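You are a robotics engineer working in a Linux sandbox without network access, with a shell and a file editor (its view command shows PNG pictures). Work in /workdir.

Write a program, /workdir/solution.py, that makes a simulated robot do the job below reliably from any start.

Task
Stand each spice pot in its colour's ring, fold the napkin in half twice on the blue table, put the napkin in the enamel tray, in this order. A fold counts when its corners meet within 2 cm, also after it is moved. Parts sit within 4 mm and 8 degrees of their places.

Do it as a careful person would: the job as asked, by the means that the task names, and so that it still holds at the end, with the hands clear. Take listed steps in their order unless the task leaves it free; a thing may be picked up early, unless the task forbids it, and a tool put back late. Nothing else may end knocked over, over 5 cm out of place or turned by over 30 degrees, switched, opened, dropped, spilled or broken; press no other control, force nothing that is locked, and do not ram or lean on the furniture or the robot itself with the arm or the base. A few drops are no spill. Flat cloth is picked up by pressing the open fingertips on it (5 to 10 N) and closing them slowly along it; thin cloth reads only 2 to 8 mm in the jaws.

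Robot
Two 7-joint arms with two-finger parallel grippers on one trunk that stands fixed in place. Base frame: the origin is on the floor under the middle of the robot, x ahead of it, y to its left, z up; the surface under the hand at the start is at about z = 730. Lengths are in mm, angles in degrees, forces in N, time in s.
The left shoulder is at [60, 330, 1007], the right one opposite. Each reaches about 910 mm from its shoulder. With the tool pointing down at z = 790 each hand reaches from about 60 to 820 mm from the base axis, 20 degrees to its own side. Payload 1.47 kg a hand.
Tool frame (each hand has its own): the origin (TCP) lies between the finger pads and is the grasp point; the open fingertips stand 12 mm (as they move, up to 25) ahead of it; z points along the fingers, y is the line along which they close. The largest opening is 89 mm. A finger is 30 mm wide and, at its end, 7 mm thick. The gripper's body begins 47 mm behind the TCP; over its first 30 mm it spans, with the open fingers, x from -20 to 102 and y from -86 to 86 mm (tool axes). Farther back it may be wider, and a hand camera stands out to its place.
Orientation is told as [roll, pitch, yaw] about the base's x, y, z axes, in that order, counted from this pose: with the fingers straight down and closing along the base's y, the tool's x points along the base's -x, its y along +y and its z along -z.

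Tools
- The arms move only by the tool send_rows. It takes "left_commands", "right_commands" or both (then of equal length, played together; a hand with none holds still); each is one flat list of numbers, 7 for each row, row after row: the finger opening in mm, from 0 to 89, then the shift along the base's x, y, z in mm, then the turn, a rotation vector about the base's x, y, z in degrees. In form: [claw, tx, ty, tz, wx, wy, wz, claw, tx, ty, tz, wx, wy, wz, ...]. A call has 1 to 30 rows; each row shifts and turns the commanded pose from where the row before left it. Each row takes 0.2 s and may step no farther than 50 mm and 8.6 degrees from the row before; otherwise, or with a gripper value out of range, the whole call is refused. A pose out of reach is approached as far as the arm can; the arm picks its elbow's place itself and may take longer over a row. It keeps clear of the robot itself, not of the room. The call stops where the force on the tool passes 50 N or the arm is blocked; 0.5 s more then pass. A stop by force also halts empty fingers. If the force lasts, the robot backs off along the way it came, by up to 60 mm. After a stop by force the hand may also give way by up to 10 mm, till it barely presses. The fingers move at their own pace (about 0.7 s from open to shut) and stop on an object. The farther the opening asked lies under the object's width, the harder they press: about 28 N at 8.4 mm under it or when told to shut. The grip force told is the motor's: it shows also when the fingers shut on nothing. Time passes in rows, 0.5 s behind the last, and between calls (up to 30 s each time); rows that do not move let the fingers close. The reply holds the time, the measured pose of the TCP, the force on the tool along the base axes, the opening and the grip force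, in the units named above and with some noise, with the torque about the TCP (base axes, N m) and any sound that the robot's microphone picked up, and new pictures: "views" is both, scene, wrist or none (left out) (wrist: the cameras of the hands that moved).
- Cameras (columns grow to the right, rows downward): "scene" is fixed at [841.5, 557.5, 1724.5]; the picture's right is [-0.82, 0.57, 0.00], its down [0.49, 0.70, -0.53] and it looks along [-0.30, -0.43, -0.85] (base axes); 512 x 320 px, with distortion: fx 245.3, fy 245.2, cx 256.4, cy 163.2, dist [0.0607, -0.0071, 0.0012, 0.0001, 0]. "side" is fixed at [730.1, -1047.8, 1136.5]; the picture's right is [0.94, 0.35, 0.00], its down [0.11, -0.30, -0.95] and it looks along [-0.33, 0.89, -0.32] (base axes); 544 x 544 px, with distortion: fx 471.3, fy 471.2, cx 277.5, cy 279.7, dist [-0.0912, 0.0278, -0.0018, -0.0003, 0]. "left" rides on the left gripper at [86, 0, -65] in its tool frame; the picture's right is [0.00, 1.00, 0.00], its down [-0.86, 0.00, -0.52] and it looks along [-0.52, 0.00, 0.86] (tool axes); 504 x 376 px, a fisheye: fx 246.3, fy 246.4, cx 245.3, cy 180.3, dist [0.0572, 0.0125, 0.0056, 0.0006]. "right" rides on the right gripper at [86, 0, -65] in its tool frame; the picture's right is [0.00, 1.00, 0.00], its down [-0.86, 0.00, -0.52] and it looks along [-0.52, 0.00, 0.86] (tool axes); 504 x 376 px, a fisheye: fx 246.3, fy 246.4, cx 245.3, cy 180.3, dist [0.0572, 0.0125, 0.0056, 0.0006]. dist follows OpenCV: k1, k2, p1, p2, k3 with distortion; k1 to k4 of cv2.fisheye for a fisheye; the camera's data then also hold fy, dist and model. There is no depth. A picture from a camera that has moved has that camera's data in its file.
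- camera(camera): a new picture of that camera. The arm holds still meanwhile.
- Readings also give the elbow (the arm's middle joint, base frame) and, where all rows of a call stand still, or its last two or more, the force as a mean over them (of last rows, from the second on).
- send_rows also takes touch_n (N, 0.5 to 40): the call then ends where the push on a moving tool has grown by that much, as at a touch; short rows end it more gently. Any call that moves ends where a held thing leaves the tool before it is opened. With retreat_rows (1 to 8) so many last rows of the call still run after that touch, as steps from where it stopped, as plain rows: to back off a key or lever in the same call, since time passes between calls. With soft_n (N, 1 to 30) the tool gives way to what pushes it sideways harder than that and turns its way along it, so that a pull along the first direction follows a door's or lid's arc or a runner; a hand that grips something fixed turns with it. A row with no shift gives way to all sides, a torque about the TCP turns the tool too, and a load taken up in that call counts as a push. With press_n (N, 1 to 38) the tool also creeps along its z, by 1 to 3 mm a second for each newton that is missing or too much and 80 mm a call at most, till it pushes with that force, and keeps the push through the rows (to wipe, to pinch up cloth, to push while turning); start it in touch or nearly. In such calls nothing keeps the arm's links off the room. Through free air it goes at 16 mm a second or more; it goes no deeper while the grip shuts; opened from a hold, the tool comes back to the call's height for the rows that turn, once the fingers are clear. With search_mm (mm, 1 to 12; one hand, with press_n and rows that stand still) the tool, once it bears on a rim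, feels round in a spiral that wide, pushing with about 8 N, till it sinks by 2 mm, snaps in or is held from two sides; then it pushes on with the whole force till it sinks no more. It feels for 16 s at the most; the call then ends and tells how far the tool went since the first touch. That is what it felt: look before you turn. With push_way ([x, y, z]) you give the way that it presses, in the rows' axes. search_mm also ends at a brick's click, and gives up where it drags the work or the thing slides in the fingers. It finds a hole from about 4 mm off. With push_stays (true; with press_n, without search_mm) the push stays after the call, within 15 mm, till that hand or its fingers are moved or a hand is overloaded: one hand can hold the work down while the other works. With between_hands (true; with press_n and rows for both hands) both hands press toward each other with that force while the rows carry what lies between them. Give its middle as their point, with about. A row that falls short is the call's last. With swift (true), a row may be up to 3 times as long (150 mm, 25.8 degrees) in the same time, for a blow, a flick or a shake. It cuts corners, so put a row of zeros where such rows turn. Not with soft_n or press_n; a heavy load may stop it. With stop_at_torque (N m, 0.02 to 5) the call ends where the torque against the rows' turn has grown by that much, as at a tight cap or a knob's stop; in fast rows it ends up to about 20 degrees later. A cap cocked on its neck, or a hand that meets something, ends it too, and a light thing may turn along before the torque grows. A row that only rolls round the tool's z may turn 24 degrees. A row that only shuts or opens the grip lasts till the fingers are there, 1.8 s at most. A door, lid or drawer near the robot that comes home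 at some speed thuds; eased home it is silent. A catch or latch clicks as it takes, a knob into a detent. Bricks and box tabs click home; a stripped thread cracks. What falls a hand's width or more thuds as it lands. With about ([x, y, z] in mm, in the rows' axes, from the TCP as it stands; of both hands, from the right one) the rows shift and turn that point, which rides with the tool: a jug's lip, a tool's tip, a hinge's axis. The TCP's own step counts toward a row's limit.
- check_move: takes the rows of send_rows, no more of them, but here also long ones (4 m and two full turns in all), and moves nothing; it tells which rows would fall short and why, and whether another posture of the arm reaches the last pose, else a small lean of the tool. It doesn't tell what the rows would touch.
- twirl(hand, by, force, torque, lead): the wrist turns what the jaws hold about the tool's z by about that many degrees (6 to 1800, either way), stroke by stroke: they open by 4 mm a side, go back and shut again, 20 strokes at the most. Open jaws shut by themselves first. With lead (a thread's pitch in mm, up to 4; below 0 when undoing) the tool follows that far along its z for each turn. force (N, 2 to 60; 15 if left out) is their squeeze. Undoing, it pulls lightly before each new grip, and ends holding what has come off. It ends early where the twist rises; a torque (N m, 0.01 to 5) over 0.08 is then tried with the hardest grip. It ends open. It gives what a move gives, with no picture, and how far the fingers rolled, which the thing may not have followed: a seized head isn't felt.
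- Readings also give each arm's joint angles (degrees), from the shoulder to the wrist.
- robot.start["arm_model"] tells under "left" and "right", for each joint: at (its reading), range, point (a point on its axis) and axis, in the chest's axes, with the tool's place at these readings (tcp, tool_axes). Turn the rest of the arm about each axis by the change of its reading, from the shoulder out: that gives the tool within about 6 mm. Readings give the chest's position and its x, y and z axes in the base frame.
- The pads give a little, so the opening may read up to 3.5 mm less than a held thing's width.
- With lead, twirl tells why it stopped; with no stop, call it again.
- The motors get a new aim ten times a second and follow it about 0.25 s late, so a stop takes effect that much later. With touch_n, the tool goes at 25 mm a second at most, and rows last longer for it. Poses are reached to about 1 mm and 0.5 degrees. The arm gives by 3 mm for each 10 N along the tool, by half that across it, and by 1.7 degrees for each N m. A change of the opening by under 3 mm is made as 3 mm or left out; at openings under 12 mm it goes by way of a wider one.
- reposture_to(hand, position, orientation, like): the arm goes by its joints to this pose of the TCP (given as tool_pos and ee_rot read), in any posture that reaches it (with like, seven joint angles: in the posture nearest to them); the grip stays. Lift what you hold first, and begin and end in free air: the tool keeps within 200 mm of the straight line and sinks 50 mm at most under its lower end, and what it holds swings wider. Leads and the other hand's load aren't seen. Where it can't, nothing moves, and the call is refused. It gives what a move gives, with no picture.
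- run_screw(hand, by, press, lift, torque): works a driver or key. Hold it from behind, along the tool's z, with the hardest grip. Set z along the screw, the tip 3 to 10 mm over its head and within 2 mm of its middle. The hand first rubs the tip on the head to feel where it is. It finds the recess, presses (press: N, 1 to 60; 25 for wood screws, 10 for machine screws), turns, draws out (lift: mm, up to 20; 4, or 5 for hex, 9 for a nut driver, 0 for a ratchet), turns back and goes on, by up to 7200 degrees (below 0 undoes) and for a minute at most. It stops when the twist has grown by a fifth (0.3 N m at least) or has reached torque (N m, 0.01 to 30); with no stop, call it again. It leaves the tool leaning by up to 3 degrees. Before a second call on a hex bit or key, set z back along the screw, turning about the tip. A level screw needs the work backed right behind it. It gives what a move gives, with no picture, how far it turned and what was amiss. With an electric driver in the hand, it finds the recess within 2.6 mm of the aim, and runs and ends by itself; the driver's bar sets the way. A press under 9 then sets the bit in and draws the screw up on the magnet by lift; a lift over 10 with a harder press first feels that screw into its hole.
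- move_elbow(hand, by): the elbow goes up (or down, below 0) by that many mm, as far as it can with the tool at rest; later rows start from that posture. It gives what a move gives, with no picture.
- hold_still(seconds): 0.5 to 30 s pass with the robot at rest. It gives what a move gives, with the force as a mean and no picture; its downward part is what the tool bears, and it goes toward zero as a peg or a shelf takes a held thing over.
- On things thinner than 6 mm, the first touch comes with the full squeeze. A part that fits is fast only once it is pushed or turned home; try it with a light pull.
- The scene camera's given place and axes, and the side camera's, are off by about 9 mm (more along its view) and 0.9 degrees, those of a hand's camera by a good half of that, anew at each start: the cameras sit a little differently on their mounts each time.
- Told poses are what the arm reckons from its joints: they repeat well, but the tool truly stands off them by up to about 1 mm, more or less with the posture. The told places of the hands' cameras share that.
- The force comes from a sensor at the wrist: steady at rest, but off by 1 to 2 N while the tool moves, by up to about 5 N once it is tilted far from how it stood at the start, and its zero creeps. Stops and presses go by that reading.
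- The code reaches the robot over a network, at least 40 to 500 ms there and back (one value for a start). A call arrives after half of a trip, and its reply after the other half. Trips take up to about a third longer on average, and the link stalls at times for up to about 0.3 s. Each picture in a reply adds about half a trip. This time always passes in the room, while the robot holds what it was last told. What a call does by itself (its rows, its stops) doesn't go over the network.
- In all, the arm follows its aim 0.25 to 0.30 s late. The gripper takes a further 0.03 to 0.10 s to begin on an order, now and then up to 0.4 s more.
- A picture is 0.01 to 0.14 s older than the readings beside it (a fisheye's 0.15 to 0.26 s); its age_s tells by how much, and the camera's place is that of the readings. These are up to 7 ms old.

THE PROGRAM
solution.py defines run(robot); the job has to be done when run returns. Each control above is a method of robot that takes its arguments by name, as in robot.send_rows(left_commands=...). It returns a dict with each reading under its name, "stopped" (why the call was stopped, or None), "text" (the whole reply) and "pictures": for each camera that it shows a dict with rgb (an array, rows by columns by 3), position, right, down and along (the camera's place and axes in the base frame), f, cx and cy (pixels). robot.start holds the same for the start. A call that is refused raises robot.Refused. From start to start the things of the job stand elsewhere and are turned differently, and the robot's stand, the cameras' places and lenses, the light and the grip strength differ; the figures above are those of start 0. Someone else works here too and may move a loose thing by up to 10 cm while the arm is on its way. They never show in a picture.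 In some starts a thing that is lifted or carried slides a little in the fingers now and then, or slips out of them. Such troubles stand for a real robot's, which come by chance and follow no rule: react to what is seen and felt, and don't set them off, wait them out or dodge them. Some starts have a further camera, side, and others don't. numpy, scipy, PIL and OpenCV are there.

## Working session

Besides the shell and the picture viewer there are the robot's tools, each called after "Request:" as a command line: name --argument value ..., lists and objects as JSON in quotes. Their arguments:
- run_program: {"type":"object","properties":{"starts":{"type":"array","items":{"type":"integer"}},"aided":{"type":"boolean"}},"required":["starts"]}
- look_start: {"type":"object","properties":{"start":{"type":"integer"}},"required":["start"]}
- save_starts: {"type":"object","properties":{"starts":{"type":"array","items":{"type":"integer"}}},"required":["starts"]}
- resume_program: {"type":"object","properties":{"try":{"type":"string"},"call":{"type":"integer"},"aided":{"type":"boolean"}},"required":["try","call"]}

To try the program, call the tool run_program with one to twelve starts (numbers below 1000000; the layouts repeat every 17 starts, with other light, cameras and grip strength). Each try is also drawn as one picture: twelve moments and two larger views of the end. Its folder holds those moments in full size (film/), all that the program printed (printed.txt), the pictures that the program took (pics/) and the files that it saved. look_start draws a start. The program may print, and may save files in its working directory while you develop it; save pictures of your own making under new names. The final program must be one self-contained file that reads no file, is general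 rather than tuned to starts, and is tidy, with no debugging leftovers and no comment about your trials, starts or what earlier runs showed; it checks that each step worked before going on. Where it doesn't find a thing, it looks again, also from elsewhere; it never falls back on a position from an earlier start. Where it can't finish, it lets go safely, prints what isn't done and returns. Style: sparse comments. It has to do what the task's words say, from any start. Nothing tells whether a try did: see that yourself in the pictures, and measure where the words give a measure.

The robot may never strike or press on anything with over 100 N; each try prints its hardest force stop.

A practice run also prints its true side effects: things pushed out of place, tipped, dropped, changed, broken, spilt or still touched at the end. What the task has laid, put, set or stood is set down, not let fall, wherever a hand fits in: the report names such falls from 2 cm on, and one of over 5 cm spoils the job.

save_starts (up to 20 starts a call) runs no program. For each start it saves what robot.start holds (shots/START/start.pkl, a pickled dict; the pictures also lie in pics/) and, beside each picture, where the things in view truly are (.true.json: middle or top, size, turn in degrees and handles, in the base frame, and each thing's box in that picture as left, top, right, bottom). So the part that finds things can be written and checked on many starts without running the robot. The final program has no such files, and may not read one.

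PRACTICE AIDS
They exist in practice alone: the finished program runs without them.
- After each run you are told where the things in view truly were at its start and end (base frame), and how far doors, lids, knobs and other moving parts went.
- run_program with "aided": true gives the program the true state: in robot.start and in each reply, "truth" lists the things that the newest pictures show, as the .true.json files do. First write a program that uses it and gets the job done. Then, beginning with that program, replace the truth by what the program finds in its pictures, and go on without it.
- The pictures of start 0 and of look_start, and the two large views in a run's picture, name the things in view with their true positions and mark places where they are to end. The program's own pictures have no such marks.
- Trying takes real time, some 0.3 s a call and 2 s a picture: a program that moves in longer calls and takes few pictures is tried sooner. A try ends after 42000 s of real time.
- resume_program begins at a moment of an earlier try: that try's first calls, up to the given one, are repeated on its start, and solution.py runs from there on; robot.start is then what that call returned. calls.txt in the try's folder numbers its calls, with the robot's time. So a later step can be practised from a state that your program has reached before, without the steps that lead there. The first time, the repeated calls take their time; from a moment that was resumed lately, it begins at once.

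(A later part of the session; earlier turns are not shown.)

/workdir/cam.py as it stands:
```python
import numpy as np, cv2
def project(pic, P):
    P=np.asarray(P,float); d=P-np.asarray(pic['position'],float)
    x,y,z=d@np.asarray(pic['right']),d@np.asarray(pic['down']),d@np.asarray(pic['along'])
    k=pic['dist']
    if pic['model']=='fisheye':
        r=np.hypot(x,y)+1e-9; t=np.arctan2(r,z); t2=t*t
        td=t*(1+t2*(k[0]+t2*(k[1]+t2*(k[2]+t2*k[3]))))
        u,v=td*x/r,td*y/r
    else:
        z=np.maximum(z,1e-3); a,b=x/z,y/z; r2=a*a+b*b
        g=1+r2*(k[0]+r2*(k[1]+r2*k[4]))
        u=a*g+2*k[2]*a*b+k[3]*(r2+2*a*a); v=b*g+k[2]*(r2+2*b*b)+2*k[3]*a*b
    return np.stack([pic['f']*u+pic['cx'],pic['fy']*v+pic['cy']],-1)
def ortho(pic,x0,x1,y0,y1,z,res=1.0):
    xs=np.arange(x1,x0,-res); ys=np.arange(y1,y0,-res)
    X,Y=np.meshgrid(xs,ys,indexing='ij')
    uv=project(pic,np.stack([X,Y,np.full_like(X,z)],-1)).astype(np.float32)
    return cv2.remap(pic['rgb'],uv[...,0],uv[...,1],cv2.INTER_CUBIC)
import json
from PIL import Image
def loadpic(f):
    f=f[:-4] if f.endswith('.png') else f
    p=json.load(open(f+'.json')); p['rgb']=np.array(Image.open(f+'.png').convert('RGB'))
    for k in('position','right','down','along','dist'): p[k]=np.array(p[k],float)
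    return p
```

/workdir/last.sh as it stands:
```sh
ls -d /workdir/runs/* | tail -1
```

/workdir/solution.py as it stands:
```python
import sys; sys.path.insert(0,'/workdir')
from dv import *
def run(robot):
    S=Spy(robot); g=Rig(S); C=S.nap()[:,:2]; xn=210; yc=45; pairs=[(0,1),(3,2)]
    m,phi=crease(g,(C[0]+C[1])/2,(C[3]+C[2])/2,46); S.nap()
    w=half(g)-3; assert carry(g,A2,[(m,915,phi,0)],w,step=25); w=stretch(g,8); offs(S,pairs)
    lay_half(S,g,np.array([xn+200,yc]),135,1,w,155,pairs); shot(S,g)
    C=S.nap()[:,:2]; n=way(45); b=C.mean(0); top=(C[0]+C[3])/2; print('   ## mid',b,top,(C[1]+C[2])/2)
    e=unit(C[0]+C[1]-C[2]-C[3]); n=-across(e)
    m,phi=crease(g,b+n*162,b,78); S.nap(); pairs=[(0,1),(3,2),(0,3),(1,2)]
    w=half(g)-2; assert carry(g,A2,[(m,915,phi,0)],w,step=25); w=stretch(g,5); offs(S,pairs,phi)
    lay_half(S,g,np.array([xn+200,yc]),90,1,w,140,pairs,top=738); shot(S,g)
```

```bash
cd /workdir; cat dv.py; echo -----; cat runs/049_start16/solution.py
```

```text
import sys,time,glob,numpy as np
src=''.join(open(f).read()+'\n\n' for f in sorted(glob.glob('/workdir/m[0-9]_*.py')))
exec(compile(src,'lib','exec'))
np.set_printoptions(precision=1,suppress=True,linewidth=200)
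class Spy:
    """logs every call"""
    def __init__(s,robot,path='log.txt'):
        s.r=robot; s.start=robot.start; s.Refused=robot.Refused; s.T={}; s.take(robot.start); sys.stdout=open(path,'w',buffering=1); s.n=0
    def take(s,r):
        for t in r.get('truth',[]): s.T[t['name']]=t
    def __getattr__(s,name):
        f=getattr(s.r,name)
        def call(**kw):
            t=time.time(); s.n+=1
            try: r=f(**kw)
            except s.Refused as e: print(s.n,name,'REFUSED',str(e)[:200]); raise
            s.take(r)
            if 'left_tool_pos' in r:
                hs=[h for h in('left','right') if h+'_commands' in kw or kw.get('hand')==h]
                o=' '.join(f'{k}={v}' for k,v in kw.items() if k in('press_n','touch_n','search_mm'))
                print(s.n,name[:4],o,f"{time.time()-t:.0f}s t{r['t']:.0f}",(r['stopped'] or '')[:60],*[f"|{h[0]} {np.round(r[h+'_tool_pos']).astype(int)} y{r[h+'_ee_rot'][2]:.0f} F{np.round(r[h+'_contact_force']).astype(int)} gap{r[h+'_finger_gap']} g{r[h+'_gripper_force']:.0f}"+(f" q{np.round(r[h+'_joint angles']).astype(int)}" if name!='send_rows' else '') for h in hs])
                for l in r['text'].split('\n'):
                    if not l.startswith(('stopped in','t:','left_','right_','chest','left joints','right joints')): print('     >',l[:200])
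            return r
        return call
    def nap(s,tag=''):
        t=s.T['napkin']; C=np.array(t['own_corners']); D=np.linalg.norm(C[:,None]-C,axis=2)
        print('   NAP',tag,C.astype(int).tolist(),t['lies_open'],t['top_z'],'d01,12,23,30,02,13',[int(D[a,b]) for a,b in((0,1),(1,2),(2,3),(3,0),(0,2),(1,3))]); return C
def both(g,c,zs,w,phi=90,claw=None,**kw):
    """zs: list of (offset along normal, z)"""
    u=way(phi); n=-across(u)
    return g.move({h:[(at(np.array(c)+n*x+SIDE[h]*w*u,z),facing(phi+(0 if h=='left' else 180)),claw) for x,z in zs] for h in HANDS},**kw)
def half(g): return norm(g.place('left')-g.place('right'))/2
def stretch(g,n=25,f=1.5):
    u=unit(g.place('left')-g.place('right'))*4
    g.rows({h:[[0,*(SIDE[h]*u),0,0,0]]*n for h in HANDS},touch_n=f); print('   span',2*half(g)); return half(g)-2
def pinch(g,G,c=36,z=731,force=7,rate=6.,above=50,last=12,look=False):
    """G: hand -> (centre, camera angle, drift)"""
    g.move({h:[(at(p,z+reach_of_tips(c)+d),facing(a),c) for d in(above,3)] for h,(p,a,u) in G.items()})
    g.rows({h:[[c,0,0,0,0,0,0]]*3 for h in G},press_n=force)
    ks=list(np.arange(c-rate,last-1,-rate))
    g.rows({h:[[k,u[0]*rate/2,u[1]*rate/2,reach_of_tips(k)-reach_of_tips(k+rate),0,0,0] for k in ks] for h,(p,a,u) in G.items()},press_n=force)
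    g.grip(G,0,**({'views':'wrist'} if look else {}))
def look(g,h,c,a=0,z=1040):
    g.swing(h,at(np.array(c)+way(a)*150,z),facing(a)); r=g.robot.camera(camera=h); return r['pictures'][h]
def let_go(g,U,c=40,lift=60):
    """U: hand -> outward direction"""
    g.rows({h:[[k,*(np.array(u)*c/6),0,0,0,0] for k in(c/3,2*c/3,c)]+[[c,*(np.array(u)*6),3,0,0,0]]*4+[[c,0,0,lift/2,0,0,0]]*2 for h,u in U.items()})
def table(S):
    t=S.T['blue table']['top']; return t[0]-430,t[1]
def tray(S):
    t=S.T['linen tray']; return np.array(t['top'][:2]),t['yaw']
def slide(g,c,a,path):
    def pose(c,a,z): return at(c-116.5*across(way(a)),z),facing(a+180)
    g.swing('left',*pose(c,a,880))
    g.move({'left':[(*pose(c,a,800),24),pose(c,a,768)]},step=30)
    g.grip(['left'],0)
    g.move({'left':[pose(np.array(p),b,768.5) for p,b in path]},step=25)
    g.grip(['left'],24); g.go('left',g.place('left')+[0,0,100])
def unpinch(g,U,c=36,force=5,rate=6.,lift=60):
    """U: hand -> drift direction; opens while pressing"""
    g.rows({h:[[0,0,0,0,0,0,0]]*2 for h in U},press_n=force)
    ks=list(np.arange(12,c+1,rate)); prev=[0]+ks
    g.rows({h:[[k,u[0]*(k-p)/2,u[1]*(k-p)/2,reach_of_tips(k)-reach_of_tips(p),0,0,0] for k,p in zip(ks,prev)]+[[ks[-1],0,0,0,0,0,0]] for h,u in U.items()},press_n=force)
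    g.rows({h:[[ks[-1],0,0,d,0,0,0] for d in(10,lift/2,lift/2)] for h in U})

def place2(g,G,z=860):
    for h,(p,a,_) in G.items(): print('swing',h,g.swing(h,at(p,z),facing(a)))
def away(g,h='right'):
    g.swing(h,[380,SIDE[h]*420,1000],facing(SIDE[h]*90))
def tpose(c,a,z): return at(np.array(c)-116.5*across(way(a)),z),facing(a+180)
def take_tray(g,c,a):
    assert g.swing('left',*tpose(c,a,880))
    assert g.move({'left':[(*tpose(c,a,800),24),tpose(c,a,768)]},step=30)
    g.grip(['left'],0)
def drop_tray(g):
    g.grip(['left'],24); g.go('left',g.place('left')+[0,0,80])
def held(g,hs=HANDS):
    for h in hs: assert 0.6<g.gap(h)<9,(h,g.gap(h))
def from_tray(S,g):
    xn,cy=table(S); c,a=tray(S); sy=S.T['spice stand']['centre'][1]
    x=xn+135; y1=-330+np.sqrt(700**2-(x-81-60)**2)+68; y2=min(y1+120,cy+515); y1=min(y1,y2)
    yc=np.clip(60,sy+77+195,y2-118-190); print('plan',y1,y2,yc)
    away(g); take_tray(g,c,a)
    assert g.move({'left':[tpose((c+[x,y1])/2,(a-180)/2,768.5),tpose([x,y1],-180,768.5)]},step=25)
    c,a=tray(S); C=S.nap()[:,:2]; u=way(a); v=across(u)
    G={'right':(c+81*u+min((C[2]-c)@v-20,88)*v,heading(v),u*0)}
    place2(g,G); pinch(g,G,c=36,z=735); held(g,G)
    g.go('right',g.place('right')+[0,0,50])
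    g.move({'left':[tpose([x,y2],-180,768.5)]},step=25); drop_tray(g)
    c,a=tray(S); C=S.nap()[:,:2]; u=way(a); v=across(u)
    G={'left':(c+81*u+max((C[1]-c)@v+20,-88)*v,heading(-v),u*0)}
    g.go('left',at(G['left'][0],850),facing(G['left'][1])); pinch(g,G,c=36,z=735,look=True); held(g,G)
    g.go('left',g.place('left')+[0,0,50]); S.nap()
    m=(g.place('left')+g.place('right'))[:2]/2
    assert both(g,m+[60,-40],[(0,950)],130)
    assert both(g,[xn+250,yc+60],[(0,1120)],135)
    assert both(g,[xn+300,yc],[(0,1130)],135); S.nap(); w=stretch(g,10); S.nap()
    return xn,yc,w
def tpose(c,a,z): return at(np.array(c)-116.5*way(a),z),facing(a+90)
def pinch(g,G,c=36,z=731,force=7,rate=6.,above=50,look=False):
    assert g.move({h:[(at(p,z+reach_of_tips(c)+d),facing(a),c) for d in(above,3)] for h,(p,a,u) in G.items()})
    g.rows({h:[[c,0,0,0,0,0,0]]*3 for h in G},press_n=force)
    ks=list(np.arange(c-rate,0,-rate))+[0]
    g.rows({h:[[k,u[0]*rate/2,u[1]*rate/2,reach_of_tips(k)-reach_of_tips(k+rate),0,0,0] for k in ks]+[[0,0,0,0,0,0,0]] for h,(p,a,u) in G.items()},press_n=force,**({'views':'wrist'} if look else {}))
def from_tray(S,g):
    xn,cy=table(S); c,a=tray(S); sy=S.T['spice stand']['centre'][1]
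    x=xn+133; y=min(-330+np.sqrt(700**2-(x+60-60)**2)+90,cy+515)
    yc=max(sy+77+175,y-118-190); print('plan',y,yc)
    away(g); take_tray(g,c,a)
    assert g.move({'left':[tpose((c+[x+60,y])/2,(a-90)/2,768.5),tpose([x,y],-90,768.5)]},step=25); drop_tray(g)
    c,a=tray(S); C=S.nap()[:,:2]; u=way(a); v=across(u); print((C-c)@np.array([u,v]).T)
    G={'right':(c+90*u+min((C[2]-c)@v-24,83)*v,heading(u),u*0),'left':(c-84*u+min((C[3]-c)@v-24,83)*v,heading(-u),u*0)}
    place2(g,G); pinch(g,G,c=30,z=735,look=True); held(g,G)
    m=(g.place('left')+g.place('right'))[:2]/2
    assert both(g,m,[(0,840)],half(g)); S.nap()
    assert both(g,m+[-60,-60],[(0,1000)],130)
    assert both(g,[xn+60,yc+60],[(0,1090)],135)
    assert both(g,[xn+10,yc],[(0,1080)],135); S.nap(); w=stretch(g,10); S.nap()
    return xn,yc,w
def two(g,path,w,claw=None,phi=90,**kw):
    """path: list of (x,y,z) of the middle; hands keep their axes"""
    return g.move({h:[(np.array(p,float)+SIDE[h]*w*at(way(phi),0),None,claw) for p in path] for h in HANDS},**kw)
def unpinch(g,U,c=36,force=5,rate=6.,lift=60,z=731):
    g.move({h:[(at(g.place(h),z+25+1),)] for h in U})
    g.rows({h:[[0,0,0,0,0,0,0]]*3 for h in U},press_n=force)
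    ks=list(np.arange(12,c+1,rate)); prev=[0]+ks
    g.rows({h:[[k,u[0]*(k-p)/2,u[1]*(k-p)/2,reach_of_tips(k)-reach_of_tips(p),0,0,0] for k,p in zip(ks,prev)]+[[ks[-1],0,0,0,0,0,0]] for h,u in U.items()},press_n=force)
    g.rows({h:[[ks[-1],0,0,d,0,0,0] for d in(10,lift/2,lift/2)] for h in U})
def shot(S,g,c=None,h='left'):
    if c is None: c=S.nap()[:,:2].mean(0)
    o='right' if h=='left' else 'left'
    away(g,o); g.grip([h],88); look(g,h,c,0,1060) if c[0]<480 else look(g,h,c,180-50*SIDE[h],1060)
def pinch(g,G,c=40,z=731,force=7,rate=6.,above=50,look=False,lean=3,drift=0):
    """G: hand -> (centre, camera angle, outward direction along the closing line)"""
    P={}
    for h,(p,a,o) in G.items():
        R=facing(a,lean*norm(o),heading(-o)); P[h]=(at(p,z+c/2*np.sin(np.radians(lean*norm(o))))-R[:,2]*reach_of_tips(c),R)
    assert g.move({h:[(p+UP*d,R,c) for d in(above,3)] for h,(p,R) in P.items()})
    g.rows({h:[[c,0,0,0,0,0,0]]*3 for h in G},press_n=force)
    ks=list(np.arange(c-rate,0,-rate))+[0]
    g.rows({h:[[k,*(o*drift*rate/2),reach_of_tips(k)-reach_of_tips(k+rate)-rate/2*np.sin(np.radians(lean*norm(o))),0,0,0] for k in ks]+[[0,0,0,0,0,0,0]] for h,(p,a,o) in G.items()},press_n=force,**({'views':'wrist'} if look else {}))
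    print('   gaps',[g.gap(h) for h in G])
def pin(g,h,p,a,f=8):
    g.grip([h],0); assert g.swing(h,at(p,830),facing(a))
    g.go(h,at(p,759)); g.rows({h:[[0,0,0,0,0,0,0]]*4},press_n=f,push_stays=True)
def stroke(g,h,p,q,a,f=2,step=8,first=False):
    p,q=np.array(p,float),np.array(q,float); n=int(norm(q-p)/step)+1
    if first: g.grip([h],0); assert g.swing(h,at(p,830),facing(a))
    assert g.move({h:[(at(p,790),facing(a),0),(at(p,758),)]})
    g.rows({h:[[0,0,0,0,0,0,0]]*3+[[0,*((q-p)/n),0,0,0,0]]*n},press_n=f)
    g.go(h,g.place(h)+[0,0,35])
def pin(g,h,p,a,f=8,c=24):
    g.grip([h],c); assert g.swing(h,at(p,830),facing(a))
    g.go(h,at(p,759.5)); g.rows({h:[[c,0,0,0,0,0,0]]*4},press_n=f,push_stays=True)
def stroke(g,h,p,q,a,f=2,step=8,first=False,c=24):
    p,q=np.array(p,float),np.array(q,float); n=int(norm(q-p)/step)+1
    if first: g.grip([h],c); assert g.swing(h,at(p,830),facing(a))
    assert g.move({h:[(at(p,790),facing(a),c),(at(p,758.5),)]})
    g.rows({h:[[c,0,0,0,0,0,0]]*3},press_n=f)
    for k in range(0,n,6):
        g.rows({h:[[c,*((q-p)/n),0,0,0,0]]*min(6,n-k)},press_n=f); print('   ## F',g.force(h),g.place(h))
        if norm(g.force(h))>15: break
    g.go(h,g.place(h)+[0,0,35])
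def corner_grips(L,R,inn,side=12,deep=30):
    """L,R: corners; inn: per-hand unit vectors along the side edges into the cloth"""
    G={}
    for h,p,q,n in(('left',L,R,inn[0]),('right',R,L,inn[1])):
        e=across(n)*np.sign(across(n)@(q-p)); G[h]=(p+e*side+n*deep,heading(-e),-n)
    return G
def level(g,path,w,phi=90,claw=None,**kw):
    return g.move({h:[(np.array(p,float)+SIDE[h]*w*at(way(phi),0),facing(phi+90-90*SIDE[h]),claw) for p in path] for h in HANDS},**kw)
def stroke(g,h,p,q,a,f=2,step=10,first=False,c=24):
    p,q=np.array(p,float),np.array(q,float); n=int(norm(q-p)/step)+1
    if first: g.grip([h],c); assert g.swing(h,at(p,830),facing(a))
    assert g.move({h:[(at(p,790),facing(a),c),(at(p,758.5),)]})
    g.rows({h:[[c,0,0,0,0,0,0]]*2+[[c,*((q-p)/n),0,0,0,0]]*n},press_n=f); assert norm(g.force(h))<15
    g.go(h,g.place(h)+[0,0,35])
def smooth(S,g,h,m,targets,r0=135):
    o='right' if h=='left' else 'left'; d=unit(np.mean([unit(t-m) for t in targets],0))
    away(g,h); pin(g,o,m,SIDE[o]*90)
    for k,t in enumerate(targets):
        d=unit(t-m); stroke(g,h,m+d*r0,t+d*35,SIDE[h]*90+np.clip(wrap(heading(d)-SIDE[h]*90),-45,45),first=k==0); S.nap()
    g.go(o,g.place(o)+[0,0,60])
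def hands_to(g,P,zs,**kw):
    return g.move({h:[(at(P[h]+np.array(d),z),) for d,z in zs] for h in P},**kw)
def lay_fold(S,g,x0,yc,w,low,deep=50,side=12,c=40):
    """held edge faces -x; low: indices of the trailing corners (left,right)"""
    L=340-deep; z0=756
    assert level(g,[(x0-25,yc,z0+L+10),(x0+10,yc,z0+L-20),(x0+185,yc,z0+L-185)],w,step=30); C=S.nap()[:,:2]
    a,b=C[low[0]],C[low[1]]; e=unit(a-b); n=-across(e); m=(a+b)/2; w=min(w,norm(a-b)/2-side+3)
    P={h:m+SIDE[h]*w*e+n*deep for h in HANDS}; print('   ## w',w,'phi',heading(e))
    assert g.move({h:[(at(P[h]+n*d,z0+z),facing(heading(SIDE[h]*e))) for d,z in((70,90),(25,50),(0,15))] for h in P},step=25); S.nap()
    unpinch(g,{h:-n for h in HANDS},c=c,force=8,z=732); return S.nap()
def line(g,path,w,claw=None,**kw):
    """path: (xy, z, phi, tilt) ; tilt>0: tips trail toward -n, n=way(phi-90)"""
    return g.move({h:[(at(np.array(p,float)+SIDE[h]*w*way(phi),z)-facing(phi+90-90*SIDE[h],t,phi+90)[:,2]*25,facing(phi+90-90*SIDE[h],t,phi+90),claw) for p,z,phi,t in path] for h in HANDS},**kw)
def crease(g,L,R,c,side=12,force=10):
    e=unit(L-R); G={'left':(L-e*side,heading(e),e*0),'right':(R+e*side,heading(-e),e*0)}
    place2(g,G); pinch(g,G,c=c,lean=0,force=force); return (L+R)/2,heading(e)
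def offs(S,pairs):
    C=np.array(S.T['napkin']['own_corners']); print('   ## offs',[(C[a]-C[b]).round().tolist() for a,b in pairs])
def cycle(S,g,L,R,inn,d,flip,xn,yc,c=40,deep=28,side=10):
    """d: +1 lays toward +x"""
    G=corner_grips(L,R,inn,side,deep); place2(g,G); pinch(g,G,c=c,lean=0,force=10); held(g)
    m=(g.place('left')+g.place('right'))[:2]/2; w=half(g)-5; Lh=340-deep-c/2
    x0=xn+215-d*175; t=-15*(d<0); P=lambda s:np.array([x0+d*s,yc])
    assert line(g,[(m,780,90,0),((m+P(0))/2,930,90,t),(P(-20),731+Lh+25,90,t)],w); w=stretch(g,10); S.nap('hang')
    assert line(g,[(P(-25),731+Lh+3,90,t),(P(30),731+Lh-25,90,t),(P(Lh-25),770,90,0),(P(Lh+22),760,90,0)],w,step=35); S.nap('laid')
    if flip:
        assert line(g,[(P(Lh+30),742,90,0)],w); g.grip(HANDS,50); g.move({h:[(g.place(h)+[20*d,0,60],)] for h in HANDS})
    else:
        assert line(g,[(P(Lh+15),734,90,0)],w,step=10); unpinch(g,{h:np.array([d,0]) for h in HANDS},c=c+2,force=8)
    return S.nap('free')[:,:2]
def cam_for(g,h,p,o,spin):
    best=None
    for a in(heading(o)+90,heading(o)-90):
        q=g.arm[h].posture(at(p,760),facing(a))
        if q is None: continue
        q2=g.arm[h].posture(at([450,50+SIDE[h]*160],900),facing(a+spin))
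        d=q2[6]-q[6]; cost=max(abs(q[6]),abs(q2[6]))+(999 if abs(d)>170 else 0)
        if best is None or cost<best[0]: best=(cost,a)
    print('   ## cam',h,best); return best[1]
def carry(g,A,path,w,**kw):
    """A: camera angle of each hand relative to the hand line; path: (xy,z of tips,phi,tilt)"""
    def pose(h,p,z,phi,t):
        R=facing(A[h]+phi,t,phi+90); return at(np.array(p,float)+SIDE[h]*w*way(phi),z)-R[:,2]*25,R
    return g.move({h:[pose(h,*s) for s in path] for h in HANDS},**kw)
def cycle(S,g,L,R,inn,flip,xn,yc,c=36,tip=10,ang=45,side=0):
    phi=heading(L-R)%360; phi=phi-360*(phi>270); G={}
    for h,p,q,n in(('left',L,R,inn[0]),('right',R,L,inn[1])):
        e=across(n)*np.sign(across(n)@(q-p)); i=n*np.cos(np.radians(ang))+e*np.sin(np.radians(ang))
        G[h]=(p+i*(tip+c/2),cam_for(g,h,p,-i,90-phi),-i)
    d=1 if (inn[0]@way(phi-90)<0)!=flip else -1
    place2(g,G); pinch(g,G,c=c,lean=0,force=10); held(g); S.nap('pinched')
    A={h:G[h][1]-phi for h in G}; O={h:way(heading(G[h][2])+90-phi) for h in G}
    m=(g.place('left')+g.place('right'))[:2]/2; w=half(g)-5; Lh=340-(tip+c)*np.cos(np.radians(ang))
    x0=xn+215-d*175; t=-15*(d<0); P=lambda s:np.array([x0+d*s,yc])
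    assert carry(g,A,[(m,780,phi,0),((m+P(0))/2,930,(phi+90)/2,t),(P(-20),731+Lh+25,90,t)],w); w=stretch(g,12); S.nap('hang')
    assert carry(g,A,[(P(-25),731+Lh+3,90,t),(P(30),731+Lh-25,90,t),(P(Lh-25),770,90,0),(P(Lh+22),760,90,0)],w,step=35); S.nap('laid')
    if flip:
        assert carry(g,A,[(P(Lh+30),742,90,0)],w); g.grip(HANDS,50); g.move({h:[(g.place(h)+[20*d,0,60],)] for h in HANDS})
    else:
        assert carry(g,A,[(P(Lh+15),734,90,0)],w,step=10); unpinch(g,O,c=c+6,force=8)
    return S.nap('free')[:,:2]
LAY=[(673,318),(484,248),(524,129),(632,366),(493,372),(681,411),(566,313),(682,400),(590,306),(666,388),(452,312),(529,266),(659,418),(521,295),(693,186),(638,304),(527,278)]
def layout(S): return int(np.argmin([norm(tray(S)[0]-p) for p in LAY]))
def lay(S,g,A,O,w,Lh,d,flip,xn,yc,c=42,drift=1):
    x0=xn+215-d*175; t=-15*(d<0); P=lambda s:np.array([x0+d*s,yc])
    assert carry(g,A,[(P(-20),731+Lh+25,90,t)],w); w=stretch(g,20,2); S.nap('hang')
    assert carry(g,A,[(P(-25),731+Lh+3,90,t),(P(30),731+Lh-25,90,t),(P(Lh-25),770,90,0),(P(Lh+22),760,90,0)],w,step=35); S.nap('laid')
    if flip:
        assert carry(g,A,[(P(Lh+30),742,90,0)],w); g.grip(HANDS,50); g.move({h:[(g.place(h)+[20*d,0,60],)] for h in HANDS})
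    else:
        assert carry(g,A,[(P(Lh+15),734,90,0)],w,step=10); unpinch(g,O,c=c,force=8)
    return S.nap('free')[:,:2]
def cycle(S,g,L,R,inn,flip,xn,yc,c=40,deep=28,side=10,lat=0.35):
    phi=heading(L-R)%360; phi=phi-360*(phi>270); G=corner_grips(L,R,inn,side,deep)
    d=1 if (inn[0]@way(phi-90)<0)!=flip else -1
    place2(g,G); pinch(g,G,c=c,lean=0,force=10); held(g); S.nap('pinched')
    A={h:90-90*SIDE[h] for h in G}; m=(g.place('left')+g.place('right'))[:2]/2; w=half(g)-5; Lh=340-deep-c/2
    x0=xn+215-d*175; t=-15*(d<0)
    assert carry(g,A,[(m,780,phi,0),((m+[x0,yc])/2,930,(phi+90)/2,t)],w)
    return lay(S,g,A,{h:np.array([d,SIDE[h]*lat]) for h in G},w,Lh,d,flip,xn,yc,c+2)
def edge(S,g,i,j,flip,xn,yc,**kw):
    C=S.nap()[:,:2]; k=(2*i-j)%4; l=(2*j-i)%4
    n=across(unit(C[i]-C[j])); n=n*np.sign(n@(C[k]-C[i]))
    return cycle(S,g,C[i],C[j],[unit(unit(C[k]-C[i])+n),unit(unit(C[l]-C[j])+n)],flip,xn,yc,**kw)
def pinch(g,G,c=46,z=731,force=8,rate=6.,above=50,look=False,lean=0,drift=0,last=16):
    P={}
    for h,(p,a,o) in G.items():
        R=facing(a,lean*norm(o),heading(-o)); P[h]=(at(p,z+c/2*np.sin(np.radians(lean*norm(o))))-R[:,2]*reach_of_tips(c),R)
    assert g.move({h:[(p+UP*d,R,c) for d in(above,3)] for h,(p,R) in P.items()})
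    g.rows({h:[[c,0,0,0,0,0,0]]*3 for h in G},press_n=force)
    ks=np.linspace(c,last,int(round((c-last)/rate))+1)
    g.rows({h:[[k,*(o*drift*(j-k)/2),reach_of_tips(k)-reach_of_tips(j),0,0,0] for j,k in zip(ks,ks[1:])]+[[0,0,0,0,0,0,0]]*2 for h,(p,a,o) in G.items()},press_n=force,**({'views':'wrist'} if look else {}))
    print('   gaps',[(g.gap(h),g.state[h+'_gripper_force']) for h in G])
def held(g,hs=HANDS):
    for h in hs: assert 0.6<g.gap(h)<16,(h,g.gap(h))
def cycle(S,g,L,R,inn,flip,xn,yc,c=46,deep=31,side=10,lat=0.35):
    phi=heading(L-R)%360; phi=phi-360*(phi>270); G=corner_grips(L,R,inn,side,deep)
    d=1 if (inn[0]@way(phi-90)<0)!=flip else -1
    place2(g,G); pinch(g,G,c=c); held(g); S.nap('pinched')
    A={h:90-90*SIDE[h] for h in G}; m=(g.place('left')+g.place('right'))[:2]/2; w=half(g)-5; Lh=294
    x0=xn+215-d*175; t=-15*(d<0)
    assert carry(g,A,[(m,780,phi,0),((m+[x0,yc])/2,930,(phi+90)/2,t)],w)
    return lay(S,g,A,{h:np.array([d,SIDE[h]*lat]) for h in G},w,Lh,d,flip,xn,yc,42)
def crease(g,L,R,c,side=12,force=8):
    e=unit(L-R); G={'left':(L-e*side,heading(e),e*0),'right':(R+e*side,heading(-e),e*0)}
    place2(g,G); pinch(g,G,c=c,force=force); held(g); return (L+R)/2,heading(e)
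def offs(S,pairs,phi=90):
    C=np.array(S.T['napkin']['own_corners']); B=np.array([at(way(phi),0),at(way(phi-90),0),UP]); print('   ## offs (along,across,z)',[(B@(C[a]-C[b])).round().astype(int).tolist() for a,b in pairs])
A2={'left':0,'right':180}
def lay_half(S,g,o,phi,d,w,Lh,pairs,z=731,top=735):
    n=way(phi-90)*d; P=lambda s:o+n*(s-85)
    assert carry(g,A2,[(P(-15),z+Lh+25,phi,0)],w); g.grip(HANDS,0); offs(S,pairs,phi)
    assert carry(g,A2,[(P(-20),z+Lh+4,phi,0),(P(25),z+Lh-20,phi,0),(P(Lh-25),z+35,phi,0),(P(Lh+5),z+15,phi,0),(P(Lh+12),top,phi,0)],w,step=20); offs(S,pairs,phi)
    g.grip(HANDS,16); g.move({h:[(g.place(h)+at(n*28,3),),(g.place(h)+at(n*35,70),)] for h in HANDS},step=15); S.nap('free'); offs(S,pairs,phi)
-----
import sys; sys.path.insert(0,'/workdir')
from dv import *
def run(robot):
    S=Spy(robot); g=Rig(S); k=layout(S); xn,cy=table(S); c,a=tray(S); sy=S.T['spice stand']['centre'][1]
    kind,flip={5:('A',0),8:('A',1),6:('B',0),16:('B',1)}[k]
    x=xn+140; y=min(385,cy+515); yc=max(sy+77+175,y-118-200); print('plan',y,yc)
    away(g); take_tray(g,c,a)
    assert g.move({'left':[tpose((c+[x+60,y])/2,(a-180)/2,768.5),tpose([x,y],-180,768.5)]},step=25); drop_tray(g)
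    c,a=tray(S); C=S.nap()[:,:2]; u=way(a); v=across(u); print('   ##',(C-c)@np.array([u,v]).T)
    v2=(C[2]-c)@v; v1=(C[1]-c)@v
    if kind=='A': G={'right':(c+92*u+min(v2-30,74)*v,heading(-u),v),'left':(c+92*u+max(v1+30,-74)*v,heading(-u),-v)}
    else: G={'right':(c+77*u+min(v2-14,92)*v,heading(v),u),'left':(c+77*u+max(v1+14,-92)*v,heading(-v),-u*-1)}
    place2(g,G); pinch(g,G,c=42,z=735,lean=3,force=9); held(g,G)
    m=(g.place('left')+g.place('right'))[:2]/2; A={h:G[h][1]-90 for h in G}; w=half(g)
    assert carry(g,A,[(m,815,90,0)],w); assert carry(g,A,[(m+[20,-40],980,90,0),(m+[30,-140],1060,90,0)],w+25)
    lay(S,g,A,{h:G[h][2] for h in G},w+25,300,1 if flip else -1,flip,xn,yc); shot(S,g)
```

Request:
resume_program --try "052_start16" --call 42 --aided true

```text
start 16: the program crashed; ended at 160 s after 26 calls; force stops 0; side effects: napkin is still touched; picture: runs/053_start16/film.png
truly, at the start (base frame, mm): spice stand middle [515.0, -252.0, 743.0], turned -7.0 degrees; salt pot middle [471.0, -522.0, 758.0], turned 3.0 degrees; pepper pot middle [625.0, -544.0, 758.0], turned 117.0 degrees; chilli pot middle [393.0, -359.0, 758.0], turned -164.0 degrees; turmeric pot middle [545.0, -506.0, 758.0], turned -131.0 degrees; coriander pot middle [652.0, -609.0, 758.0], turned 18.0 degrees; cumin pot middle [405.0, -569.0, 758.0], turned -68.0 degrees; ginger pot middle [550.0, -565.0, 758.0], turned 7.0 degrees; cloves pot middle [822.0, -533.0, 758.0], turned 72.0 degrees; napkin middle [525.0, 279.0, 749.0], its own corners [[441.0, 368.0, 735.0], [423.0, 161.0, 735.0], [593.0, 166.0, 735.0], [615.0, 386.0, 735.0]], 39% lying open; blue table top [640.0, -55.0, 730.0], turned -90.0 degrees; linen tray top [527.0, 278.0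, 734.0], turned -88.0 degrees; enamel tray middle [527.0, 278.0, 742.0], turned -88.0 degrees; yellow t-shirt middle [730.0, -47.0, 763.0], its own corners (two of the hem, then the upper outer ends) [[677.0, -126.0, 732.0], [657.0, 49.0, 735.0], [725.0, 20.0, 731.0], [733.0, -69.0, 731.0]], the middle of its top edge [747.0, 17.0, 732.0], 18% lying open; folded teal t-shirt middle [778.0, -362.0, 761.0], turned -89.0 degrees
truly, at the end (base frame, mm): spice stand middle [515.0, -252.0, 743.0], turned -7.0 degrees; salt pot middle [471.0, -522.0, 758.0], turned 3.0 degrees; pepper pot middle [625.0, -544.0, 758.0], turned 117.0 degrees; chilli pot middle [393.0, -359.0, 758.0], turned -164.0 degrees; turmeric pot middle [545.0, -506.0, 758.0], turned -131.0 degrees; coriander pot middle [652.0, -609.0, 758.0], turned 18.0 degrees; cumin pot middle [405.0, -569.0, 758.0], turned -68.0 degrees; ginger pot middle [550.0, -565.0, 758.0], turned 7.0 degrees; cloves pot middle [822.0, -533.0, 758.0], turned 72.0 degrees; napkin middle [371.0, 47.0, 764.0], its own corners [[303.0, -52.0, 731.0], [304.0, -36.0, 731.0], [319.0, -8.0, 731.0], [344.0, -21.0, 731.0]], 18% lying open; blue table top [640.0, -55.0, 730.0], turned -90.0 degrees; linen tray top [350.0, 385.0, 734.0], turned 180.0 degrees; enamel tray middle [350.0, 385.0, 742.0], turned 180.0 degrees; yellow t-shirt middle [730.0, -47.0, 763.0], its own corners (two of the hem, then the upper outer ends) [[677.0, -126.0, 732.0], [657.0, 49.0, 735.0], [725.0, 20.0, 731.0], [733.0, -69.0, 731.0]], the middle of its top edge [747.0, 17.0, 732.0], 18% lying open
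Traceback (most recent call last):
  File "solution.py", line 12, in run
    lay_half(S,g,np.array([xn+200,yc]),90,1,w,140,pairs,top=738); shot(S,g)
    ~~~~~~~~^^^^^^^^^^^^^^^^^^^^^^^^^^^^^^^^^^^^^^^^^^^^^^^^^^^^
  File "/workdir/dv.py", line 297, in lay_half
    assert carry(g,A2,[(P(-20),z+Lh+4,phi,0),(P(25),z+Lh-20,phi,0),(P(Lh-25),z+35,phi,0),(P(Lh+5),z+15,phi,0),(P(Lh+12),top,phi,0)],w,step=20); offs(S,pairs,phi)
           ~~~~~^^^^^^^^^^^^^^^^^^^^^^^^^^^^^^^^^^^^^^^^^^^^^^^^^^^^^^^^^^^^^^^^^^^^^^^^^^^^^^^^^^^^^^^^^^^^^^^^^^^^^^^^^^^^^^^^^^^^^^^^^^^^^^
AssertionError
```

```bash
cd /workdir; cat runs/053_start16/log.txt | cut -c1-230; ls runs/053_start16/pics runs/053_start16/film; cat vv.py
```

```text
   NAP  [[237, 217, 731], [565, 202, 731], [566, -117, 741], [239, -124, 731]] 0.97 741.0 d01,12,23,30,02,13 [328, 319, 327, 341, 468, 461]
1 repo  2s t104  |l [401 198 860] y-90 F[0 0 0] gap87.6 g0 q[ 25 -10  -4 148  -1  43 112]
swing left True
2 repo  2s t107  |r [ 403 -110  860] y90 F[0 0 0] gap41.6 g0 q[ 30  -2   3 139   0  44 122]
swing right True
3 send  4s t109  |l [400 198 758] y-89 F[0 0 0] gap45.6 g0 |r [ 402 -107  759] y91 F[0 0 0] gap45.6 g0
4 send press_n=8 3s t111  |l [402 197 755] y-89 F[-2  1  9] gap46.3 g1 |r [ 403 -106  754] y91 F[-2 -1 11] gap46.3 g1
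5 send press_n=8 11s t114  |l [402 197 756] y-90 F[0 0 6] gap2.0 g24 |r [ 403 -106  756] y91 F[-3  1  8] gap2.0 g23
   gaps [(2.0, 23.9), (2.0, 22.9)]
   NAP  [[251, 219, 731], [549, 206, 731], [551, -124, 741], [254, -123, 731]] 0.89 750.0 d01,12,23,30,02,13 [298, 330, 297, 342, 455, 441]
6 send  10s t116  |l [399 194 938] y-90 F[0 0 0] gap2.0 g24 |r [ 401 -106  936] y90 F[0 0 0] gap2.0 g23
7 send touch_n=1.5 5s t118 stopped in row 3 (left hand): the force on the tool changed  |l [400 200 937] y-90 F[ 0 -1  0] gap2.0 g24 |r [ 401 -111  936] y90 F[0 1 0] gap2.0 g23
   span 311.0039228048418
   ## offs (along,across,z) [[22, -3, -1], [-5, -15, -1]]
8 send  9s t120  |l [230  83 934] y-45 F[0 0 0] gap2.0 g23 |r [ 448 -135  936] y135 F[0 0 0] gap2.0 g23
9 send  5s t121  |l [230  83 935] y-45 F[0 0 0] gap2.0 g23 |r [ 448 -134  936] y135 F[0 0 0] gap2.0 g23
   ## offs (along,across,z) [[18, -4, -2], [-4, -15, -2]]
10 send  21s t125  |l [359 211 761] y-45 F[0 0 1] gap2.0 g24 |r [577  -4 760] y135 F[-1  0  0] gap2.0 g23
   ## offs (along,across,z) [[16, -6, 0], [1, -4, 4]]
11 send  5s t126  |l [360 211 761] y-45 F[0 0 0] gap16.0 g0 |r [577  -5 760] y135 F[0 0 0] gap16.0 g0
12 send  4s t128  |l [384 236 830] y-45 F[0 0 0] gap16.0 g0 |r [602  19 830] y135 F[0 0 0] gap16.0 g0
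   NAP free [[237, 116, 731], [253, 109, 731], [484, -121, 731], [481, -124, 735]] 0.52 744.0 d01,12,23,30,02,13 [17, 325, 5, 342, 342, 326]
   ## offs (along,across,z) [[16, -6, 0], [0, -4, 4]]
   NAP  [[237, 116, 731], [253, 109, 731], [484, -121, 731], [481, -124, 735]] 0.52 744.0 d01,12,23,30,02,13 [17, 325, 5, 342, 342, 326]
13 repo  2s t131  |r [ 380 -420 1000] y90 F[0 0 0] gap16.0 g0 q[-16 -28   0 138   0  70  74]
14 send  1s t132  |l [384 236 830] y-45 F[0 0 0] gap87.6 g0
15 repo  2s t135  |l [ 514   -5 1060] y-180 F[0 0 0] gap87.6 g0 q[35 18  2 79  0 83 37]
   NAP  [[237, 116, 731], [253, 109, 731], [484, -121, 731], [481, -124, 735]] 0.52 744.0 d01,12,23,30,02,13 [17, 325, 5, 342, 342, 326]
   ## mid [363.8  -5. ] [359.  -4.] [368.5  -6. ]
17 repo  1s t137  |l [469 102 860] y-134 F[0 1 0] gap87.6 g0 q[ 34   8  -4 126   1  46  74]
swing left True
18 repo  4s t143  |r [372   4 860] y45 F[0 0 0] gap16.0 g0 q[  23    7   24  128   -4   46 -175]
swing right True
19 send  3s t145  |l [469 102 750] y-135 F[0 0 0] gap77.6 g0 |r [372   4 751] y46 F[0 0 0] gap78.0 g0
20 send press_n=8 5s t146  |l [471 100 747] y-135 F[-2  1  9] gap78.8 g4 |r [373   5 747] y46 F[-2 -1  9] gap79.2 g3
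21 send press_n=8 27s t150  |l [471 100 757] y-135 F[-2 -1  8] gap11.2 g27 |r [373   6 757] y46 F[-2  0  9] gap2.8 g26
   gaps [(11.2, 27.3), (2.8, 25.8)]
   NAP  [[260, 81, 731], [271, 92, 731], [471, -97, 731], [457, -95, 736]] 0.41 760.0 d01,12,23,30,02,13 [15, 275, 15, 264, 276, 263]
22 send  14s t153  |l [465 102 936] y-135 F[-1 -1  0] gap3.2 g28 |r [374   4 935] y45 F[0 1 0] gap2.8 g26
23 send touch_n=1.5 7s t154 stopped in row 2 (left hand): the force on the tool changed  |l [466 102 935] y-135 F[-1 -1  0] gap3.2 g28 |r [373   3 935] y45 F[0 2 0] gap2.8 g26
   span 135.76266055141966
   ## offs (along,across,z) [[-11, -11, 1], [-6, 13, 24], [-27, -29, 4], [-23, -4, 27]]
24 send  13s t156  |l [311 110 921] y-90 F[ 0 -1  0] gap3.2 g28 |r [310 -20 921] y90 F[-1  1  0] gap2.8 g25
25 send  7s t157  |l [311 110 921] y-90 F[ 0 -1  0] gap3.2 g28 |r [310 -21 921] y90 F[0 1 0] gap2.8 g25
   ## offs (along,across,z) [[-10, -9, 1], [-11, 14, 28], [-23, -31, 3], [-24, -8, 30]]
26 send  18s t160  |l [402 111 828] y-90 F[-1 -1  0] gap3.2 g28 |r [391 -21 835] y89 F[0 1 0] gap2.8 g26
     > right hand out of reach, approached as far as the arm can: row 9 (row 9: joint 7 at its end (1 is at the shoulder); short by 11.0 mm and 1.0 degrees)
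runs/053_start16/film:
00_63s.png
01_69s.png
02_84s.png
03_89s.png
04_95s.png
05_102s.png
06_114s.png
07_121s.png
08_128s.png
09_135s.png
10_153s.png
11_160s.png

runs/053_start16/pics:
060_left.json
060_left.png
081_left.json
081_left.png
import glob,sys,subprocess
from cam import *; from mont import mont
d=subprocess.check_output('./last.sh',shell=True).decode().strip().split('_start')[0]
n=int(sys.argv[1]); half=float(sys.argv[2]) if len(sys.argv)>2 else 230; px=int(sys.argv[3]) if len(sys.argv)>3 else 400
from lat import cloth_mask, top_view
ims=[]
for r in sorted(glob.glob(d+'_start*')):
    fs=sorted(glob.glob(r+'/pics/*left.png')+glob.glob(r+'/pics/*right.png'),key=lambda f:int(f.split('/')[-1].split('_')[0]))
    fs=[f for f in fs if not f.split('/')[-1].startswith('000')][-n:]
    for f in fs:
        p=loadpic(f)
        try:
            m,_=cloth_mask(top_view(p,150,850,-350,650,731,1.0)); q=np.argwhere(m); c=(q.min(0)+q.max(0))/2+[150,-350]
        except Exception: c=[450,50]
        im=ortho(p,c[0]-half,c[0]+half,c[1]-half,c[1]+half,731,2*half/px); cv2.putText(im,r.split('/')[-1]+' '+f.split('/')[-1][:-4],(5,15),0,0.5,(255,255,0),1); ims.append(im)
mont(ims,'v/m.png',min(len(ims),int(sys.argv[4]) if len(sys.argv)>4 else 4))
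```

View /workdir/runs/053_start16/film.png

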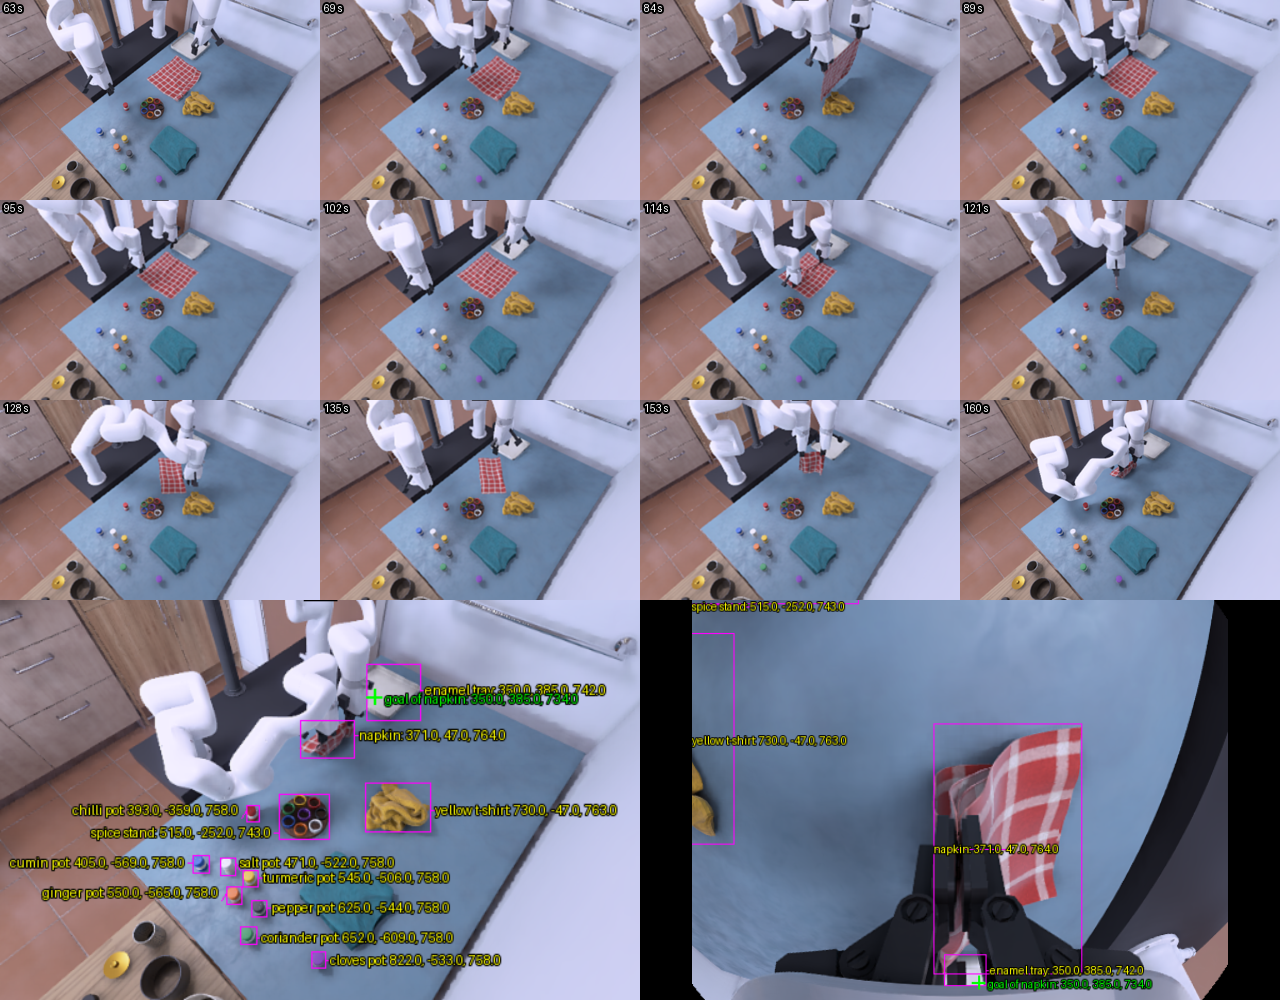

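```bash
cd /workdir; python3 vv.py 2 230 600; cat lat.py; cat cam.py
```

```text
import numpy as np, cv2
from scipy import ndimage as ndi
from cam import *
def top_view(pic,x0,x1,y0,y1,z=731,res=1.0):
    X,Y=np.meshgrid(np.arange(x0,x1,res),np.arange(y0,y1,res),indexing='ij')
    uv=project(pic,np.stack([X,Y,np.full_like(X,z)],-1)).astype(np.float32)
    return cv2.remap(pic['rgb'].astype(np.float32),uv[...,0],uv[...,1],cv2.INTER_CUBIC).clip(0,255)
def cloth_mask(im):
    L=np.log(cv2.GaussianBlur(im,(0,0),1.0)+6)
    rb=L[...,0]-L[...,2]; rg=L[...,0]-L[...,1]; gb=L[...,1]-L[...,2]
    red=(rg>0.4)&(gb<0.25)
    red=ndi.binary_opening(red,iterations=2)
    near=cv2.dilate(red.astype(np.uint8),cv2.getStructuringElement(cv2.MORPH_ELLIPSE,(33,33)))>0
    m=near&(rb>-0.08)&(im.sum(-1)>150)&(gb<0.25)
    m=ndi.binary_fill_holes(ndi.binary_opening(m,iterations=1))
    lab,n=ndi.label(m); k=1+np.argmax(ndi.sum(red,lab,range(1,n+1)))
    return lab==k,rg
def cells(mask,rg):
    w=mask.astype(np.float32); loc=cv2.GaussianBlur(rg*w,(0,0),12)/(cv2.GaussianBlur(w,(0,0),12)+1e-6)
    c=ndi.binary_opening(mask&(rg>0.85*loc),iterations=2)
    lab,n=ndi.label(c); out=[]
    for k,s in enumerate(ndi.find_objects(lab)):
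        P=np.argwhere(lab[s]==k+1)+[s[0].start,s[1].start]
        if not 350<len(P)<1500: continue
        (cx,cy),(a,b),ang=cv2.minAreaRect(P.astype(np.float32))
        if min(a,b)<13 or max(a,b)>46: continue
        out.append((*P.mean(0),np.radians(ang),len(P)/((a+1)*(b+1)),len(P)))
    return np.array(out)
def lattice(C,pitch=40):
    P=C[:,:2]; best={}; used=set()
    for s in np.argsort(-C[:,3]):
        if s in used: continue
        u=pitch*np.array([np.cos(C[s,2]),np.sin(C[s,2])]); G={(0,0):s}; B={(0,0):np.array([u,[-u[1],u[0]]])}; todo=[(0,0)]
        while todo:
            ij=todo.pop(0)
            for ax,sg in((0,1),(0,-1),(1,1),(1,-1)):
                nb=(ij[0]+sg*(ax==0),ij[1]+sg*(ax==1))
                if nb in G: continue
                d=np.linalg.norm(P-(P[G[ij]]+sg*B[ij][ax]),axis=1); k=int(d.argmin())
                if d[k]>11 or k in G.values(): continue
                G[nb]=k; b=B[ij].copy(); v=sg*(P[k]-P[G[ij]])+b[ax]; b[ax]=pitch*v/np.linalg.norm(v); B[nb]=b; todo.append(nb)
        used|=set(G.values())
        if len(G)>len(best): best=G
    return {ij:P[k] for ij,k in best.items()}
import numpy as np, cv2
def project(pic, P):
    P=np.asarray(P,float); d=P-np.asarray(pic['position'],float)
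    x,y,z=d@np.asarray(pic['right']),d@np.asarray(pic['down']),d@np.asarray(pic['along'])
    k=pic['dist']
    if pic['model']=='fisheye':
        r=np.hypot(x,y)+1e-9; t=np.arctan2(r,z); t2=t*t
        td=t*(1+t2*(k[0]+t2*(k[1]+t2*(k[2]+t2*k[3]))))
        u,v=td*x/r,td*y/r
    else:
        z=np.maximum(z,1e-3); a,b=x/z,y/z; r2=a*a+b*b
        g=1+r2*(k[0]+r2*(k[1]+r2*k[4]))
        u=a*g+2*k[2]*a*b+k[3]*(r2+2*a*a); v=b*g+k[2]*(r2+2*b*b)+2*k[3]*a*b
    return np.stack([pic['f']*u+pic['cx'],pic['fy']*v+pic['cy']],-1)
def ortho(pic,x0,x1,y0,y1,z,res=1.0):
    xs=np.arange(x1,x0,-res); ys=np.arange(y1,y0,-res)
    X,Y=np.meshgrid(xs,ys,indexing='ij')
    uv=project(pic,np.stack([X,Y,np.full_like(X,z)],-1)).astype(np.float32)
    return cv2.remap(pic['rgb'],uv[...,0],uv[...,1],cv2.INTER_CUBIC)
import json
from PIL import Image
def loadpic(f):
    f=f[:-4] if f.endswith('.png') else f
    p=json.load(open(f+'.json')); p['rgb']=np.array(Image.open(f+'.png').convert('RGB'))
    for k in('position','right','down','along','dist'): p[k]=np.array(p[k],float)
    return p
```

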